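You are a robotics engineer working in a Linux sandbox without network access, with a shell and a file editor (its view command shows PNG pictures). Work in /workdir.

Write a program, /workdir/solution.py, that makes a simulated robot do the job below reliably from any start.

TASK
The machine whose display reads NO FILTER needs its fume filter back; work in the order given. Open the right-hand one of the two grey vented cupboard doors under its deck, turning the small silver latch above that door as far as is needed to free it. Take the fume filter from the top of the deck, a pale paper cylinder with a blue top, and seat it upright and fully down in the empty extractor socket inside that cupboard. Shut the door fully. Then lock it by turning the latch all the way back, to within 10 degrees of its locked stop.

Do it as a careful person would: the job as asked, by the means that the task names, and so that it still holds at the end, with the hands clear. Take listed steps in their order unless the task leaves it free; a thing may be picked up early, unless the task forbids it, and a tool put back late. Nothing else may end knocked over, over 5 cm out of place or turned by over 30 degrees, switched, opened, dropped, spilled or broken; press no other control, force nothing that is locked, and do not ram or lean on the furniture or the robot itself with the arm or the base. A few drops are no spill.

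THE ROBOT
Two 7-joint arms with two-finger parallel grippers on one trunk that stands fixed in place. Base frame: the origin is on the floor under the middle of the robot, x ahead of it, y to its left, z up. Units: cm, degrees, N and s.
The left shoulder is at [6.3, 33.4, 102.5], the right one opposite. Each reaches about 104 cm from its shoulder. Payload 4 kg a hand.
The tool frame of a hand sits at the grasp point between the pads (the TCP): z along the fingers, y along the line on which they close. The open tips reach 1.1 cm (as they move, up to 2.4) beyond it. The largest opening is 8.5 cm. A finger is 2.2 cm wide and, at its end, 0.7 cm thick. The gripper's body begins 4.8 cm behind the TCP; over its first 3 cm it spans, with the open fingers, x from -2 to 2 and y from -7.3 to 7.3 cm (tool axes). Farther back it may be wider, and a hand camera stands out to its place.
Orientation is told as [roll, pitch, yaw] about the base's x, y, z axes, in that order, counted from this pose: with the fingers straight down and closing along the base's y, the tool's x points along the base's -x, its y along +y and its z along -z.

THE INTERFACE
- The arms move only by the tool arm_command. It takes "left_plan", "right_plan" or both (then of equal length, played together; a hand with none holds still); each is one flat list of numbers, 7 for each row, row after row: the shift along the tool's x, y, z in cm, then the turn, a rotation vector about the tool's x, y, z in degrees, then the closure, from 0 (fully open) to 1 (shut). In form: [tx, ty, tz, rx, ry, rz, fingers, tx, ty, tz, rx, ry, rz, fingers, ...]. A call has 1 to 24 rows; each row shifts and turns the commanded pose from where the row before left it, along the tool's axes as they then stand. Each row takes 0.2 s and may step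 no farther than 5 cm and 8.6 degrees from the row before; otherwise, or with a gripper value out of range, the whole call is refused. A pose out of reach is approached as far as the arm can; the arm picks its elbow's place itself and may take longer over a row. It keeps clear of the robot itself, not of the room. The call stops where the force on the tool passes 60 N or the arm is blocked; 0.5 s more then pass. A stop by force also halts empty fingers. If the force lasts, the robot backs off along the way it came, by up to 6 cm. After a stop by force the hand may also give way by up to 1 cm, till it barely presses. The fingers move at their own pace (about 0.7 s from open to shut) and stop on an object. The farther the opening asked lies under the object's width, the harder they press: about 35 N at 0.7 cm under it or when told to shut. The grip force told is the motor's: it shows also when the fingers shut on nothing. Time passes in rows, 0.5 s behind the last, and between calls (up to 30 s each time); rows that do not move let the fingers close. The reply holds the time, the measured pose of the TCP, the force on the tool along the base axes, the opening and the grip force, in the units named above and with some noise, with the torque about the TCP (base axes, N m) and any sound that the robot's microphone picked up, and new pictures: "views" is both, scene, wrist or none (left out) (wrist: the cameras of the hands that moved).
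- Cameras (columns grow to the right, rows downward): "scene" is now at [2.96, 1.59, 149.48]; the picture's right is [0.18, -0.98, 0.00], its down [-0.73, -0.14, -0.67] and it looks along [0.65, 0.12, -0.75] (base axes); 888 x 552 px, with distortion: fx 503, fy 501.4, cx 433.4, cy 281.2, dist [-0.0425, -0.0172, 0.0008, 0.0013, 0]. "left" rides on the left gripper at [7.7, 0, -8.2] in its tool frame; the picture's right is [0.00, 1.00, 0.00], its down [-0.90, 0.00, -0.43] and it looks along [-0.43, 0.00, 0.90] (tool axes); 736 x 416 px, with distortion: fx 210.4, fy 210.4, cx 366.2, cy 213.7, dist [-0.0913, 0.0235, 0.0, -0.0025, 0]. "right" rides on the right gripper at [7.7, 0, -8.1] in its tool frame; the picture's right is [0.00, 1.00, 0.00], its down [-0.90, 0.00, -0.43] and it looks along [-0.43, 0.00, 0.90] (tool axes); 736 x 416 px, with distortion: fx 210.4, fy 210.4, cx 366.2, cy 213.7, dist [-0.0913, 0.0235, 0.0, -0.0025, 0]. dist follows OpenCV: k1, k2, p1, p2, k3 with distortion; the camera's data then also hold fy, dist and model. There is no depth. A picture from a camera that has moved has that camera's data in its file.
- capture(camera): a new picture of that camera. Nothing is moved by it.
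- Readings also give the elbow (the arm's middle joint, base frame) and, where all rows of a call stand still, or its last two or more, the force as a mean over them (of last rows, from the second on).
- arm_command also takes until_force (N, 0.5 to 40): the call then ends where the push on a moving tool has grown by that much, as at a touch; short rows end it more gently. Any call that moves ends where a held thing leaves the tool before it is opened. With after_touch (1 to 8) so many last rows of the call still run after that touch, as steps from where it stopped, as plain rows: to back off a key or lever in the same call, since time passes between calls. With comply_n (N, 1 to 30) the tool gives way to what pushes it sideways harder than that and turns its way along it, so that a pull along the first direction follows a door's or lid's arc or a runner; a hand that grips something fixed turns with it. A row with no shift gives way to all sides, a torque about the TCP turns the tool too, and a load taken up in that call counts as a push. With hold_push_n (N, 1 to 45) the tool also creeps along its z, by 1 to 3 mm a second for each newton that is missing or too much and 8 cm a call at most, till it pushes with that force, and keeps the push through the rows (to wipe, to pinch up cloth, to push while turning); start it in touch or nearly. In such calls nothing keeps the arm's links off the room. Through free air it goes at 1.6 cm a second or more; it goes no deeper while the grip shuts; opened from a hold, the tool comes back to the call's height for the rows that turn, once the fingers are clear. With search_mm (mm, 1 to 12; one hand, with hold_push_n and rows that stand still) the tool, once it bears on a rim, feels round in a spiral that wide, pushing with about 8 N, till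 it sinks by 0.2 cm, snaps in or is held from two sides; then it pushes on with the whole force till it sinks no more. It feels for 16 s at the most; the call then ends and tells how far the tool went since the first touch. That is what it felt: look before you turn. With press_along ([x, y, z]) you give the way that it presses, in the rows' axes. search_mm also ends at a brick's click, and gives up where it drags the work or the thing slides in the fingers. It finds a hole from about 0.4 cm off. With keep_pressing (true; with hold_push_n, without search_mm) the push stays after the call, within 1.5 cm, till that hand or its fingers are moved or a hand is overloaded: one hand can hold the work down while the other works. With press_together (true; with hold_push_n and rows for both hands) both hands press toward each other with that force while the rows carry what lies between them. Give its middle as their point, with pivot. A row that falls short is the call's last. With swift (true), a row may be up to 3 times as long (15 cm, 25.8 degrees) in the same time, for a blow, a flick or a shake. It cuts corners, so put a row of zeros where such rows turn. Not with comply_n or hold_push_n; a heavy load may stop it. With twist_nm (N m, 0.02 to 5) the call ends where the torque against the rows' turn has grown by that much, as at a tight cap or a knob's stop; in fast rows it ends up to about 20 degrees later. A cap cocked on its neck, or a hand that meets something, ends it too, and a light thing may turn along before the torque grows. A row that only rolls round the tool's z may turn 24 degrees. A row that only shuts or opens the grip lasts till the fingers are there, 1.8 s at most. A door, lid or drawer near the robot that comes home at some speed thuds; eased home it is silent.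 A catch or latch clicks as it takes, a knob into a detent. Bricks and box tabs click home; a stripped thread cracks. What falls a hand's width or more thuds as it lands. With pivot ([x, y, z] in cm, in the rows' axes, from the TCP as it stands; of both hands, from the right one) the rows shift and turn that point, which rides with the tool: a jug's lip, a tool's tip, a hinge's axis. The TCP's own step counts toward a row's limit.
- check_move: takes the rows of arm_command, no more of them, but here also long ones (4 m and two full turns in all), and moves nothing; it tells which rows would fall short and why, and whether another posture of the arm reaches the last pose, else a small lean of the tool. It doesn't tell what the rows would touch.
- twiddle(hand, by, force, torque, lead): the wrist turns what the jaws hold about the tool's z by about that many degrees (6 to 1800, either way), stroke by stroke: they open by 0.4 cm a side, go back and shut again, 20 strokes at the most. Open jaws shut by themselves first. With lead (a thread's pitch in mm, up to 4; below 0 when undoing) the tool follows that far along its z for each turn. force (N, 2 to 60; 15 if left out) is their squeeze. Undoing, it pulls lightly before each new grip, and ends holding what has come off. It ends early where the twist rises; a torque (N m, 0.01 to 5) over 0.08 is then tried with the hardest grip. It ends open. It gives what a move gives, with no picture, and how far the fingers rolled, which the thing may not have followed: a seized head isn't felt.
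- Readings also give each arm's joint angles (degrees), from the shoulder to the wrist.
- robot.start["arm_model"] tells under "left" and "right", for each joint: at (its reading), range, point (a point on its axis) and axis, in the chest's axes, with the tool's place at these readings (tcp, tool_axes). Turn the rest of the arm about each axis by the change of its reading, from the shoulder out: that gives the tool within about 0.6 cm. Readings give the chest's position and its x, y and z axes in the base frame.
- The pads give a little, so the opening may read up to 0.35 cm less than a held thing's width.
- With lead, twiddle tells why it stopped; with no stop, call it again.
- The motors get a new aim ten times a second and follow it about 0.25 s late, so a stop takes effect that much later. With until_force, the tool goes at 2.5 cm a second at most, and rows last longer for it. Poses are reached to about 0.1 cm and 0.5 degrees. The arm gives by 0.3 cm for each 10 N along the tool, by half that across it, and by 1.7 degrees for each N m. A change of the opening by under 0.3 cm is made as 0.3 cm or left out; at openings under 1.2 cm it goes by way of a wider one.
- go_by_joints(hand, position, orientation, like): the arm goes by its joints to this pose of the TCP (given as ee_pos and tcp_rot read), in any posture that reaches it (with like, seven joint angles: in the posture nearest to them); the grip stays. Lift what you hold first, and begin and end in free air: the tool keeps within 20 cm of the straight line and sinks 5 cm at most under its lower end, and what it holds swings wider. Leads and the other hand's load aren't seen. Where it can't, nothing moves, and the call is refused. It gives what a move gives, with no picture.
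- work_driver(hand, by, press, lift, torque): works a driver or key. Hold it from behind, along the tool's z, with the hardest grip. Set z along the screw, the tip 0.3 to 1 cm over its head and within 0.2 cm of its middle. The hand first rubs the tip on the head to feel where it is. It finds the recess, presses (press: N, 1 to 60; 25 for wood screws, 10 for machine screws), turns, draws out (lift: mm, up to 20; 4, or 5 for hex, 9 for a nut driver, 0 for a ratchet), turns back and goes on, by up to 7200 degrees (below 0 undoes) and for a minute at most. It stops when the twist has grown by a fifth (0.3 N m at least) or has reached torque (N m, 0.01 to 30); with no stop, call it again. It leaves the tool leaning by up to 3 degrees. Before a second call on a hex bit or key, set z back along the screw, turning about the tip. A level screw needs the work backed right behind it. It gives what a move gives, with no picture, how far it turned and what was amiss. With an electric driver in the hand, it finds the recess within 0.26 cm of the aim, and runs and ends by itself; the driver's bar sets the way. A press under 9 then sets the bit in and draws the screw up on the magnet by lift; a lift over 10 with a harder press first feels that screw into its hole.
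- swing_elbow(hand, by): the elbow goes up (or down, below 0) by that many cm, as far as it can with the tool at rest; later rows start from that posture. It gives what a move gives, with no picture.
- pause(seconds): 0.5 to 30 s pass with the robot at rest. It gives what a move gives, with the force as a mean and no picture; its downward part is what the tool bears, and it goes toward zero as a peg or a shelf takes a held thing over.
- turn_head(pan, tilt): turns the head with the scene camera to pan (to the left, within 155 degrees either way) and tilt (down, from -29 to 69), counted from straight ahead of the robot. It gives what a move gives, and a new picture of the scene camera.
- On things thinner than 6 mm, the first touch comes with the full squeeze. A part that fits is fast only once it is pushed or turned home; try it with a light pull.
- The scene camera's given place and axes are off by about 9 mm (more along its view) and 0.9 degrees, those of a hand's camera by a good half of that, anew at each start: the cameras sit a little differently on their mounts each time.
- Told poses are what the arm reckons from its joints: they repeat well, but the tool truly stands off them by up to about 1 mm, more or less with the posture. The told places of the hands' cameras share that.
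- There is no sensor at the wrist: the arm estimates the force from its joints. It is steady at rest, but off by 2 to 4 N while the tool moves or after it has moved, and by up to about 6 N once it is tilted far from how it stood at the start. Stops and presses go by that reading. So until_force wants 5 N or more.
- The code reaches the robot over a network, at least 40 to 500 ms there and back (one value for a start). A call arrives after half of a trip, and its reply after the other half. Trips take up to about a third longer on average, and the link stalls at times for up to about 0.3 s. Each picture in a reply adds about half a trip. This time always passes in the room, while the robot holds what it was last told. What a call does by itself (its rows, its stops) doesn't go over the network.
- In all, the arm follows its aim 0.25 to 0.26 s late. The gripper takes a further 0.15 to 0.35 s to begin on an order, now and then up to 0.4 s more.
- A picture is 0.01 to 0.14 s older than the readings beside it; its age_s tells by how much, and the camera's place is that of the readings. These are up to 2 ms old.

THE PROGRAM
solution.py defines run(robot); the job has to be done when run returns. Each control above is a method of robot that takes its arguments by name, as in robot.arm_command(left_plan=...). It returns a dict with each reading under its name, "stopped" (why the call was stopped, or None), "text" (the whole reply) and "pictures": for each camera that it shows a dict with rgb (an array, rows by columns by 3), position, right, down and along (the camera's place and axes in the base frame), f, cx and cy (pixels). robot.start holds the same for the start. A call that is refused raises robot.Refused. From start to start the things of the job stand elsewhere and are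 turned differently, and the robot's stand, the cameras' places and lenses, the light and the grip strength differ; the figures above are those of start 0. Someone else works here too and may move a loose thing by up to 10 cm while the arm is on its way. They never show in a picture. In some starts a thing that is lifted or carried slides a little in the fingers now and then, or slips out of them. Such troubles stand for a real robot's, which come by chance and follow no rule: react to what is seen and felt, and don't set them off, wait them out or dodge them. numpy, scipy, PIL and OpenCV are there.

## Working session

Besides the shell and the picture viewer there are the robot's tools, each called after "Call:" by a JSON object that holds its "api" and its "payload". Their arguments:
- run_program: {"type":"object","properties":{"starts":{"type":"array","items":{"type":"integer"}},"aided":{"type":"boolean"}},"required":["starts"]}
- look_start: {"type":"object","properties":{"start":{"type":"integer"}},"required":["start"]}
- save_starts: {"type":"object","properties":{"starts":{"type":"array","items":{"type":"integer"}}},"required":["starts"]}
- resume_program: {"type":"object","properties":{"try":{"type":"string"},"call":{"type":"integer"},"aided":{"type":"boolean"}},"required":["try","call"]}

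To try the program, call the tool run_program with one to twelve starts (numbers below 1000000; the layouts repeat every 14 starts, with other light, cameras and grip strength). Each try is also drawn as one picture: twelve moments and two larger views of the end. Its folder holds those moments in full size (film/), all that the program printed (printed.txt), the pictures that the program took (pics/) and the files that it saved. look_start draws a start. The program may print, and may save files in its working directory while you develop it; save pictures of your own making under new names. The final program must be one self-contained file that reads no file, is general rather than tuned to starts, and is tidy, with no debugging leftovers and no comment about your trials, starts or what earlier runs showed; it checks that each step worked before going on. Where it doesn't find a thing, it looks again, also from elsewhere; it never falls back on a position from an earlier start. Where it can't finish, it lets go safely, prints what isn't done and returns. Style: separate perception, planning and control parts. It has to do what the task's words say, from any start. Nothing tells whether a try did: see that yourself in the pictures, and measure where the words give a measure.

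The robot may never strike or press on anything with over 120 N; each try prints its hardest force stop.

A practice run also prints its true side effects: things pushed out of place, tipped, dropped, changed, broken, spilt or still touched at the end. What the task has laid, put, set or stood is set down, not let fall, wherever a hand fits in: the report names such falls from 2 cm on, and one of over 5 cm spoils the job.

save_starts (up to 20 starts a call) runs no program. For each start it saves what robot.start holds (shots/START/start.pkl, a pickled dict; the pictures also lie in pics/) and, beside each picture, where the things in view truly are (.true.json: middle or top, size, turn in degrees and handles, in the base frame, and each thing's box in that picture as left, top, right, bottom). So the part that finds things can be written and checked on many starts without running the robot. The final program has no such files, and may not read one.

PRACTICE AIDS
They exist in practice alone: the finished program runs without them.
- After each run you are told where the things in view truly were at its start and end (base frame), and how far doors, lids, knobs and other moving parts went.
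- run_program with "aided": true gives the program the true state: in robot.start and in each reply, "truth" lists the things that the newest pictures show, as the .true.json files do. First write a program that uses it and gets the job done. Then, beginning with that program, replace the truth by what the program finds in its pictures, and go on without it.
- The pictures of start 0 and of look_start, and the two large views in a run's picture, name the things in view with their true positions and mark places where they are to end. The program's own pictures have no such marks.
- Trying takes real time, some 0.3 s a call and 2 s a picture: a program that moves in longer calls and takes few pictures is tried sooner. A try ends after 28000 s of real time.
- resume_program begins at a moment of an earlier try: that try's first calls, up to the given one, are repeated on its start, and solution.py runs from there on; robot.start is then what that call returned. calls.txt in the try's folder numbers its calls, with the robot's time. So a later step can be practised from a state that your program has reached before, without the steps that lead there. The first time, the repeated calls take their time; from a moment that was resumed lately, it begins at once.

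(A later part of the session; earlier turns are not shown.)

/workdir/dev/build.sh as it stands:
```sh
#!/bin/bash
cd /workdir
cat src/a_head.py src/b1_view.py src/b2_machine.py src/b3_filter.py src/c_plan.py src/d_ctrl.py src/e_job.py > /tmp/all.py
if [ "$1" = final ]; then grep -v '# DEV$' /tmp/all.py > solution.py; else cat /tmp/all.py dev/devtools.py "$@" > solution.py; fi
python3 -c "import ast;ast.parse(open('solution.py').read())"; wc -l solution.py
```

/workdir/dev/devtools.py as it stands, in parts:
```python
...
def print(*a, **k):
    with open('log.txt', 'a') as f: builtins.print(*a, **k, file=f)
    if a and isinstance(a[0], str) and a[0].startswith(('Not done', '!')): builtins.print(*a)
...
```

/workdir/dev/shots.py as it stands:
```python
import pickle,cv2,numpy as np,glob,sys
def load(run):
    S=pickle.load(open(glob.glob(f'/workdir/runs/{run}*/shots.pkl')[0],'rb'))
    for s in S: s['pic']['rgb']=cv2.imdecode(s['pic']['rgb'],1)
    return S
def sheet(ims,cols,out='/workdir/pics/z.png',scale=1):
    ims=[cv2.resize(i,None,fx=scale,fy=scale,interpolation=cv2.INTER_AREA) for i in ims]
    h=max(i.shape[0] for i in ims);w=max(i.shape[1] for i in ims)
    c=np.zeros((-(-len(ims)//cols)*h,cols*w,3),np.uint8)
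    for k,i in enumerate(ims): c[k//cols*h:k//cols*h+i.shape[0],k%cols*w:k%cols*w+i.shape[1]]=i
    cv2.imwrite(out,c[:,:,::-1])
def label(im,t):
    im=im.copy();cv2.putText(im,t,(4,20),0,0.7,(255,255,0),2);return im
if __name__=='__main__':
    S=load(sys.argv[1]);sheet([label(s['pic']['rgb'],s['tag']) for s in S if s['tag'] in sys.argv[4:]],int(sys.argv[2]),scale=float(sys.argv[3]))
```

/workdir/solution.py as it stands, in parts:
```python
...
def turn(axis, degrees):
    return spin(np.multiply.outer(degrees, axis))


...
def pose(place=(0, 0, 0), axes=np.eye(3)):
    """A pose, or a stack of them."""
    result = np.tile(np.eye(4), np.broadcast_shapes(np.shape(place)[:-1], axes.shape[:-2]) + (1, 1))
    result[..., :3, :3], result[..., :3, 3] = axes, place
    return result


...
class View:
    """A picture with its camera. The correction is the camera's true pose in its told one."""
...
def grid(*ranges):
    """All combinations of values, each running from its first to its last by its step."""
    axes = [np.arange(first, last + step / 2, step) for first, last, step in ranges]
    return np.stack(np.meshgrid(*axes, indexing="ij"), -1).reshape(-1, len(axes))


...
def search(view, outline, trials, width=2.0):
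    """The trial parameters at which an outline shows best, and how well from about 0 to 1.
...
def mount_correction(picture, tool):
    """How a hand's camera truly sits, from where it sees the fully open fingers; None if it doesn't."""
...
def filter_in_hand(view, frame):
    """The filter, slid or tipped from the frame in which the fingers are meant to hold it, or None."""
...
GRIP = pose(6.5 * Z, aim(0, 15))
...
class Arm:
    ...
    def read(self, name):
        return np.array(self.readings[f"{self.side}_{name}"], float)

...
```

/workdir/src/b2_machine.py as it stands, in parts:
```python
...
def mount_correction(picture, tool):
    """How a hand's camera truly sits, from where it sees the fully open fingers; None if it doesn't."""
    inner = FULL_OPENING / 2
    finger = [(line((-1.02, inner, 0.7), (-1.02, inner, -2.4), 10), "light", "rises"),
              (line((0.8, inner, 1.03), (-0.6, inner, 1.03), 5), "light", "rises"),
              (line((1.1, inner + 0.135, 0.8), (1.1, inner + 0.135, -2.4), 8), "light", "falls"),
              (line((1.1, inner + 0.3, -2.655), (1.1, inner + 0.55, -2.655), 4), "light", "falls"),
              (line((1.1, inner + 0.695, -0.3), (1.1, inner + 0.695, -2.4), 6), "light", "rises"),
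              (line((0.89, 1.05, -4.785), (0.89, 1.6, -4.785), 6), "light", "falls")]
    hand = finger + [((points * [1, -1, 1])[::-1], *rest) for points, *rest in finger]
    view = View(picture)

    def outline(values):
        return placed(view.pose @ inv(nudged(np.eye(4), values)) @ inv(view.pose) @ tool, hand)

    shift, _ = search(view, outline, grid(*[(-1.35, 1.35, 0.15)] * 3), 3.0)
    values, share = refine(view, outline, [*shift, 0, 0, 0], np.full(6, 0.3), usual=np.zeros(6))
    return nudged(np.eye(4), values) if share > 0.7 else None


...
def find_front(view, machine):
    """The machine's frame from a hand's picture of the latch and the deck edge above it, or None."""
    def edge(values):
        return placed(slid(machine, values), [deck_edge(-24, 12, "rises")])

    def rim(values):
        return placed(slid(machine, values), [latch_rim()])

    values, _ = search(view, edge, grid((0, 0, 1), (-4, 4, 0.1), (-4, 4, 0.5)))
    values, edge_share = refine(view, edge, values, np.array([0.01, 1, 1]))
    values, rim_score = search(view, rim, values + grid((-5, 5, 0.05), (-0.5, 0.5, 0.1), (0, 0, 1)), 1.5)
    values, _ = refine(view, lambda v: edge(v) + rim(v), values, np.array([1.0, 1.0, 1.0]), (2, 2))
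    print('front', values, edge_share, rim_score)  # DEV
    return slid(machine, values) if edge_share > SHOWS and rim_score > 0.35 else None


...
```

View /workdir/pics/z.png

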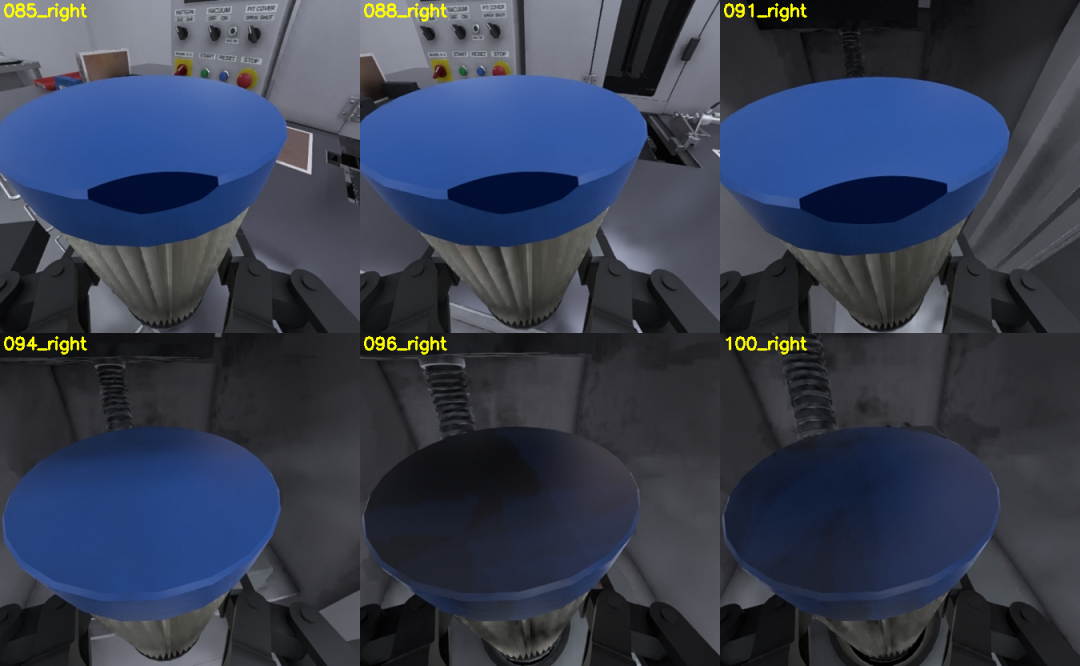

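```bash
cd /workdir && cat > /tmp/t7.py <<'E'
import glob,json,sys,pickle
exec(open('/workdir/solution.py').read())
from PIL import Image
CAM=pose((7.7,0,-8.1),Rotation.from_matrix(np.column_stack([[0,1,0],[-.9,0,-.43],[-.43,0,.9]])).as_matrix())
def pic(f):
    p=json.load(open(f[:-4]+'.json')); p['rgb']=np.array(Image.open(f).convert('RGB')); return p
old=best_fit; last=[]
def best_fit(fits,hidden=0.0):
    last.append(round(float(max(f[1] for f in fits)),2)); return old(fits,hidden)
M=[]
for d in sorted(glob.glob('/workdir/runs/019_*')):
    fs=sorted(glob.glob(d+'/pics/*right.png'))[1:]
    p=pic(fs[0]); mount=mount_correction(p,View(p).pose@inv(CAM)); last.clear()
    for f in fs[9:16]:
        p=pic(f); filter_in_hand(View(p,mount),View(p).pose@inv(CAM)@inv(GRIP))
    print(d[18:],mount[:3,3].round(2),last); M.append(mount[:3,3])
for f in glob.glob('/workdir/runs/01[1246]*/shots.pkl'):
    S=pickle.load(open(f,'rb'))
    if S[-1]['mount'] is not None: M.append(S[-1]['mount'][:3,3])
M=np.array(M); print(len(M),M.mean(0).round(2),M.std(0).round(2),M.min(0).round(2),M.max(0).round(2), np.sort(norm(M,axis=1))[-6:].round(2))
E
python3 /tmp/t7.py
```

```text
start1009 [ 0.11 -0.38 -0.5 ] [0.86, 0.81, 0.92, 0.88, 0.89, 0.77, 0.77]
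start161993 [-0.51 -0.32 -0.92] [0.83, 0.83, 0.84, 0.82, 0.8, 0.74, 0.72]
start19247 [ 0.14  0.07 -0.15] [0.89, 0.89, 0.88, 0.89, 0.87, 0.75, 0.74]
start2382 [-0.08  0.71 -1.1 ] [0.84, 0.73, 0.77, 0.83, 0.77, 0.74, 0.74]
start3755 [-0.15  0.54 -0.78] [0.79, 0.73, 0.79, 0.82, 0.77, 0.68, 0.76]
start40620 [-0.2   0.34  0.84] [0.86, 0.85, 0.85, 0.91, 0.81, 0.7, 0.82]
start47 [ 0.62 -0.37  1.64] [0.94, 0.89, 0.94, 0.86, 0.86, 0.81, 0.76]
start48 [ 0.43  0.07 -1.3 ] [0.82, 0.75, 0.74, 0.81, 0.74, 0.77, 0.7]
start5128 [-0.04 -0.07 -0.72] [0.87, 0.86, 0.84, 0.84, 0.78, 0.69, 0.77]
start583366 [ 0.21 -0.35  0.12] [0.88, 0.85, 0.86, 0.91, 0.87, 0.81, 0.77]
start6501 [-0.3  -0.11  0.64] [0.95, 0.91, 0.89, 0.93, 0.8, 0.78, 0.79]
start7874 [ 0.13  0.62 -0.22] [0.78, 0.71, 0.74, 0.82, 0.76, 0.71, 0.75]
56 [0.01 0.1  0.05] [0.27 0.34 0.65] [-0.51 -0.63 -1.3 ] [0.62 0.79 1.64] [1.24 1.31 1.37 1.43 1.53 1.79]
```

```bash
cd /workdir && python3 - <<'E'
def sub(f,a,b):
    s=open(f).read(); assert s.count(a)==1,(f,a,s.count(a)); open(f,'w').write(s.replace(a,b))
sub('src/b2_machine.py','''    shift, _ = search(view, outline, grid(*[(-1.35, 1.35, 0.15)] * 3), 3.0)
''','''    shift, _ = search(view, outline, grid(*[(-1.5, 1.5, 0.15)] * 2, (-2.7, 2.7, 0.15)), 3.0)
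''')
E
dev/build.sh final
cat > /tmp/t8.py <<'E'
import glob,json,sys,time
import numpy as np
from PIL import Image
from multiprocessing import Pool
old={};new={}
exec(open('/tmp/final_v3.py').read(),old); exec(open('/workdir/solution.py').read(),new)
globals().update({k:new[k] for k in('pose','Rotation','View','inv','norm','rotvec')})
CAM=pose((7.7,0,-8.1),Rotation.from_matrix(np.column_stack([[0,1,0],[-.9,0,-.43],[-.43,0,.9]])).as_matrix())
def job(d):
    f=sorted(glob.glob(d+'/pics/*right.png'))[1]
    p=json.load(open(f[:-4]+'.json')); p['rgb']=np.array(Image.open(f).convert('RGB'))
    P=View(p).pose; tool=P@inv(CAM); true=P@old['mount_correction'](p,tool); out=[]
    for z in (None,-2.4,-1.9,1.9,2.4):
        q=dict(p)
        if z is not None: q['position']=(true[:3,3]-P[:3,:3]@[0.3,-0.3,z]).tolist()
        r=[]
        for ns in (old,new):
            m=ns['mount_correction'](q,tool)
            r.append('None' if m is None else f"{norm((View(q).pose@m-true)[:3,3]):.2f}")
        out.append('/'.join(r))
    return d[18:],out
if __name__=='__main__':
    with Pool(4) as p:
        for r in p.map(job,sorted(glob.glob('/workdir/runs/019_*'))+sorted(glob.glob('/workdir/runs/016_*'))): print(*r)
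E
time OMP_NUM_THREADS=1 OPENBLAS_NUM_THREADS=1 python3 /tmp/t8.py
```

```text
1355 solution.py
start1009 ['0.00/0.00', 'None/0.01', '0.43/0.01', '0.01/0.01', 'None/0.01']
start161993 ['0.00/0.00', '0.44/0.04', '0.43/0.02', '0.03/0.03', 'None/0.03']
start19247 ['0.00/0.00', 'None/0.01', 'None/0.01', '0.03/0.02', 'None/0.01']
start2382 ['0.00/0.00', 'None/0.02', '0.41/0.02', '0.02/0.01', '0.17/0.01']
start3755 ['0.00/0.00', 'None/0.03', '0.39/0.02', '0.02/0.02', '0.22/0.02']
start40620 ['0.00/0.00', 'None/0.02', '0.43/0.02', '0.42/0.02', 'None/0.02']
start47 ['0.00/0.00', 'None/0.02', '0.11/0.02', '0.02/0.01', 'None/0.01']
start48 ['0.00/0.00', 'None/0.01', '0.42/0.01', '0.02/0.02', '0.14/0.02']
start5128 ['0.00/0.00', 'None/0.01', '0.40/0.01', '0.02/0.01', 'None/0.02']
start583366 ['0.00/0.00', 'None/0.01', 'None/0.01', '0.03/0.01', 'None/0.02']
start6501 ['0.00/0.00', 'None/0.02', '0.10/0.05', 'None/0.02', 'None/0.02']
start7874 ['0.00/0.00', 'None/0.00', 'None/0.01', '0.02/0.01', 'None/0.01']
start35 ['0.00/0.00', 'None/0.01', '0.42/0.01', '0.35/0.01', 'None/0.01']
start36 ['0.00/0.00', 'None/0.01', '0.42/0.01', '0.02/0.01', 'None/0.01']
start37 ['0.00/0.00', 'None/0.01', '0.26/0.02', '0.27/0.01', 'None/0.01']
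start38 ['0.00/0.00', 'None/0.00', '0.46/0.00', '0.02/0.01', 'None/0.01']
start39 ['0.00/0.00', 'None/0.01', '0.24/0.01', '0.53/0.01', 'None/0.01']
start40 ['0.00/0.00', 'None/0.00', '0.43/0.00', '0.03/0.01', 'None/0.01']
start41 ['0.00/0.00', 'None/0.02', 'None/0.02', '0.02/0.01', 'None/0.01']
start42 ['0.00/0.00', 'None/0.02', '0.47/0.02', 'None/0.02', 'None/0.02']
start43 ['0.00/0.00', 'None/0.00', 'None/0.01', '0.39/0.01', 'None/0.02']
start44 ['0.00/0.00', 'None/0.03', 'None/0.03', '0.29/0.02', 'None/0.02']
start45 ['0.00/0.00', 'None/0.22', '0.43/0.21', 'None/0.01', 'None/0.24']
start46 ['0.00/0.00', 'None/0.01', '0.44/0.01', '0.02/0.00', 'None/0.01']
real	0m38.108s
user	1m13.087s
sys	0m1.701s
```

```bash
cd /workdir && cat > /tmp/t9.py <<'E'
import glob,json
from PIL import Image
exec(open('/workdir/solution.py').read())
np.set_printoptions(precision=2,suppress=True)
CAM=pose((7.7,0,-8.1),Rotation.from_matrix(np.column_stack([[0,1,0],[-.9,0,-.43],[-.43,0,.9]])).as_matrix())
_r=refine; info=[]
def refine(*a,**k):
    v,s=_r(*a,**k); info[:]=[np.array(a[2][:3]),v,s]; return v,s
d='/workdir/runs/016_start45'
for f in sorted(glob.glob(d+'/pics/*right.png'))[:4]+sorted(glob.glob(d+'/pics/*right.png'))[6:9]:
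    p=json.load(open(f[:-4]+'.json')); p['rgb']=np.array(Image.open(f).convert('RGB'))
    P=View(p).pose; tool=P@inv(CAM); mount_correction(p,tool); print(f[-13:],*info)
f=sorted(glob.glob(d+'/pics/*right.png'))[1]
p=json.load(open(f[:-4]+'.json')); p['rgb']=np.array(Image.open(f).convert('RGB'))
P=View(p).pose; tool=P@inv(CAM); true=P@mount_correction(p,tool)
for z in (-2.4,-1,0,1,1.9,2.4):
    q=dict(p); q['position']=(true[:3,3]-P[:3,:3]@[0.3,-0.3,z]).tolist(); mount_correction(q,tool); print(z,*info)
E
python3 /tmp/t9.py
```

```text
000_right.png [-0.15 -0.3   0.45] [-0.09 -0.17  0.55  0.03  0.06  0.34] 0.9743589743589743
009_right.png [-0.15 -0.3   0.45] [-0.12 -0.17  0.53  0.12  0.21  0.29] 0.9358974358974359
012_right.png [-0.15 -0.3   0.45] [-0.1  -0.16  0.53  0.18  0.09  0.29] 0.9871794871794872
024_right.png [-0.15 -0.3   0.45] [-0.07 -0.14  0.53  0.27 -0.02  0.36] 1.0
063_right.png [-0.15 -0.3   0.45] [-0.08 -0.19  0.54 -0.02  0.01  0.36] 1.0
065_right.png [-0.15 -0.15  0.6 ] [-0.08 -0.17  0.54  0.04  0.    0.37] 1.0
074_right.png [-0.15 -0.3   0.45] [-0.09 -0.17  0.53  0.12  0.06  0.3 ] 1.0
-2.4 [ 0.3  -0.3  -2.55] [ 0.31 -0.15 -2.56  0.72  0.28  0.46] 0.8333333333333334
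-1 [ 0.3 -0.3 -1.2] [ 0.3  -0.15 -1.16  0.74  0.31  0.43] 0.8205128205128205
0 [ 0.3  -0.3  -0.15] [ 0.3  -0.15 -0.16  0.77  0.29  0.43] 0.8205128205128205
1 [ 0.3  -0.45  0.9 ] [ 0.29 -0.3   1.    0.15  0.24  0.27] 0.9358974358974359
1.9 [ 0.3  -0.45  1.8 ] [ 0.3  -0.29  1.9   0.17  0.21  0.29] 0.9358974358974359
2.4 [ 0.3  -0.3   2.25] [ 0.3  -0.13  2.23  0.86  0.32  0.43] 0.8717948717948718
```

```bash
cd /workdir && python3 - <<'E'
def sub(f,a,b):
    s=open(f).read(); assert s.count(a)==1,(f,a,s.count(a)); open(f,'w').write(s.replace(a,b))
sub('src/b2_machine.py','''(-2.7, 2.7, 0.15)), 3.0)
''','''(-2.7, 2.7, 0.15)), 3.0)
    shift, _ = search(view, outline, shift + grid(*[(-0.3, 0.3, 0.04)] * 3), 1.5)
''')
E
dev/build.sh final; python3 /tmp/t9.py | tail -6; sed -i "s#sorted(glob.glob('/workdir/runs/019_\*'))+sorted(glob.glob('/workdir/runs/016_\*'))#sorted(glob.glob('/workdir/runs/01[12469]_*'))#; s#for ns in (old,new)#for ns in (new,)#" /tmp/t8.py; OMP_NUM_THREADS=1 OPENBLAS_NUM_THREADS=1 python3 /tmp/t8.py > /tmp/o8.txt; wc -l /tmp/o8.txt; grep "None\|0\.[1-9]\|0\.0[6-9]" /tmp/o8.txt
```

```text
1356 solution.py
-2.4 [ 0.28 -0.32 -2.37] [ 0.29 -0.31 -2.4   0.07  0.24  0.26] 0.9358974358974359
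-1 [ 0.28 -0.35 -1.03] [ 0.29 -0.3  -1.    0.1   0.25  0.26] 0.9358974358974359
0 [ 0.28 -0.32  0.03] [ 0.29 -0.3   0.    0.13  0.24  0.27] 0.9358974358974359
1 [ 0.28 -0.35  1.  ] [ 0.29 -0.3   1.    0.15  0.24  0.25] 0.9358974358974359
1.9 [ 0.28 -0.35  1.9 ] [ 0.3  -0.3   1.9   0.15  0.2   0.28] 0.9358974358974359
2.4 [ 0.28 -0.32  2.43] [ 0.3  -0.3   2.4   0.16  0.21  0.29] 0.9358974358974359
56 /tmp/o8.txt
```

```bash
cd /workdir && python3 - <<'E'
import glob,re,numpy as np
np.set_printoptions(precision=2,suppress=True,linewidth=200)
F=[];C=[];Mv=[]
for d in sorted(glob.glob('runs/01[1246]_*/log.txt')):
    L=open(d).read()
    f=re.search(r'front \[(.*?)\]',L); c=re.search(r'close_in\n   filter \[(.*?)\]',L); m=re.search(r'find_machine\n\[(.*?)\]',L)
    if f and c and m: F.append(np.array(f.group(1).split(),float)); C.append(np.array(c.group(1).split(),float)[:2]); Mv.append(np.array(m.group(1).split(),float))
F=np.array(F);C=np.array(C);Mv=np.array(Mv)
print(len(F),'front',F.mean(0),F.std(0),np.abs(F).max(0))
print('machine',Mv.mean(0),Mv.std(0),Mv.min(0),Mv.max(0))
r=np.hypot(*C.T); print('filter',C.mean(0),C.std(0),np.sort(r)[-8:])
E
```

```text
12 front [-0.51  0.78 -0.1 ] [1.28 1.54 0.97] [2.26 2.75 1.8 ]
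machine [  0.36  -1.34 -45.05] [0.71 2.85 0.61] [ -0.6   -6.79 -45.91] [  1.8    3.14 -43.94]
filter [0.28 0.3 ] [1.74 1.44] [1.92 1.92 2.01 2.23 2.34 2.85 3.55 3.77]
```

```bash
cd /workdir && python3 - <<'E'
import glob,re,numpy as np
np.set_printoptions(precision=2,suppress=True,linewidth=200)
F=[];C=[];N=[]
for d in sorted(glob.glob('runs/01[1246]_*/log.txt')):
    L=open(d).read()
    f=re.search(r'\nfront \[(.*?)\]',L); c=re.search(r'close_in\n(?:.*\n){0,1}?   filter \[(.*?)\]',L)
    if f and c: F.append(np.array(f.group(1).split(),float)); C.append(np.array(c.group(1).split(),float)[:2]); N.append(d[5:-8])
    else: print(d,bool(f),bool(c))
F=np.array(F);C=np.array(C)
print(len(F),'front',F.mean(0),F.std(0),np.abs(F).max(0))
r=np.hypot(*C.T); print('filter',C.mean(0),C.std(0),[(N[k],r[k].round(1)) for k in np.argsort(r)[-7:]])
c=np.sqrt(.5); Fb=F[:,:2]@np.array([[c,-c],[c,c]]); print('after machine correction',(C-Fb).std(0),np.sort(np.hypot(*(C-Fb).T))[-5:])
E
```

```text
runs/011_start0/log.txt True False
runs/011_start1/log.txt True False
runs/011_start10/log.txt True False
runs/011_start11/log.txt True False
runs/011_start12/log.txt True False
runs/011_start13/log.txt True False
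runs/011_start2/log.txt True False
runs/011_start3/log.txt True False
runs/011_start5/log.txt True False
runs/011_start6/log.txt True False
runs/011_start7/log.txt True False
runs/011_start9/log.txt True False
runs/012_start14/log.txt True False
runs/012_start15/log.txt True False
runs/012_start16/log.txt True False
runs/012_start17/log.txt True False
runs/012_start18/log.txt True False
runs/012_start19/log.txt True False
runs/012_start20/log.txt True False
runs/012_start21/log.txt True False
runs/012_start22/log.txt True False
runs/012_start23/log.txt True False
runs/012_start24/log.txt True False
runs/012_start3/log.txt True False
runs/014_start25/log.txt True False
runs/014_start26/log.txt True False
runs/014_start27/log.txt True False
runs/014_start28/log.txt True False
runs/014_start29/log.txt True False
runs/014_start30/log.txt True False
runs/014_start31/log.txt True False
runs/014_start32/log.txt True False
12 front [-0.51  0.78 -0.1 ] [1.28 1.54 0.97] [2.26 2.75 1.8 ]
filter [0.28 0.3 ] [1.74 1.44] [('016_start45', np.float64(1.9)), ('016_start39', np.float64(2.0)), ('016_start42', np.float64(2.2)), ('016_start40', np.float64(2.3)), ('016_start38', np.float64(2.9)), ('016_start37', np.float64(3.5)), ('016_start41', np.float64(3.8))]
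after machine correction [0.8  0.27] [1.   1.03 1.07 1.3  2.25]
```

```bash
cd /workdir && grep "^PIC" runs/012_start14/log.txt | sed -n '8,13p' | tr '\n' ' '; python3 - <<'E'
import glob,re,numpy as np
np.set_printoptions(precision=2,suppress=True,linewidth=200)
F=[];C=[];N=[]
for d in sorted(glob.glob('runs/01[1246]_*/log.txt')):
    L=open(d).read()
    f=re.search(r'\nfront \[(.*?)\]',L); c=re.search(r'PIC \d+_(?:close_in|fetch|grasp\w*|take\w*|approach\w*)\n.*?filter \[(.*?)\]',L)
    if f: F.append(np.array(f.group(1).split(),float))
    if c: C.append(np.array(c.group(1).split(),float)[:2]); N.append(d[5:-8])
F=np.array(F);C=np.array(C)
print(len(F),'front',F.mean(0),F.std(0),np.sort(np.abs(F),0)[-3:])
r=np.hypot(*C.T); print(len(C),'filter',C.mean(0),C.std(0),[(N[k],float(r[k].round(1))) for k in np.argsort(r)[-7:]])
E
```

```text
PIC 7_find_socket PIC 8_look_toward PIC 9_take PIC 10_take PIC 11_take PIC 12_check_grip 44 front [-0.35  0.49  0.16] [0.85 1.37 0.72] [[2.12 2.41 1.25]
 [2.17 2.75 1.3 ]
 [2.26 2.83 1.8 ]]
44 filter [0.26 0.24] [1.46 1.51] [('011_start2', 2.8), ('012_start14', 2.8), ('016_start38', 2.9), ('011_start0', 2.9), ('016_start37', 3.5), ('016_start41', 3.8), ('014_start29', 7.6)]
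```

```bash
cd /workdir && cp solution.py /tmp/final_v4.py && python3 - <<'E'
def sub(f,a,b):
    s=open(f).read(); assert s.count(a)==1,(f,a,s.count(a)); open(f,'w').write(s.replace(a,b))
sub('src/b2_machine.py','grid((0, 0, 1), (-4, 4, 0.1), (-4, 4, 0.5))','grid((0, 0, 1), (-6, 6, 0.1), (-4, 4, 0.5))')
E
dev/build.sh final
cat > /tmp/t10.py <<'E'
import glob,sys,os
import numpy as np
sys.path.insert(0,'/workdir/dev')
from shots import load
from multiprocessing import Pool
old={};new={}
exec(open('/tmp/final_v4.py').read(),old); exec(open('/workdir/solution.py').read(),new)
globals().update({k:new[k] for k in('pose','View','inv','norm','turn','Z')})
def job(d):
    S=load(os.path.basename(d)); out=[]
    mount=S[-1]['mount']
    for s in S:
        if not s['tag'].endswith(('find_latch','look_at_latch')): continue
        v=View(s['pic'],mount); a=old['find_front'](v,s['M']); b=new['find_front'](v,s['M'])
        if a is None or b is None or norm((a-b)[:3,3])>0.02: out.append((s['tag'],'differs',a is None,b is None))
        if s['tag'].endswith('find_latch'):
            for dx,dy,da in ((3.5,5.5,2),(-3.5,-5.5,-2),(-4,5,-2.5),(4,-5,2.5)):
                c=new['find_front'](v,a@pose((dx,dy,0),turn(Z,da)))
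                if c is None or norm((a-c)[:3,3])>0.15: out.append((dx,dy,None if c is None else (inv(a)@c)[:2,3].round(2).tolist()))
    return d[14:],out
if __name__=='__main__':
    with Pool(4) as p:
        R=p.map(job,sorted(glob.glob('/workdir/runs/01[1246]_*')))
    print(len(R)); [print(*r) for r in R if r[1]]
E
OMP_NUM_THREADS=1 OPENBLAS_NUM_THREADS=1 python3 /tmp/t10.py
```

```text
1356 solution.py
44
```

```bash
cd /workdir && rm -rf src_v3 && cp -r src src_v3 && cp solution.py /tmp/final_v5.py && grep -c "DEV\|open(\|pickle" solution.py; md5sum solution.py
```

```text
0
1992953987f9c8adc735111742663a12  solution.py
```

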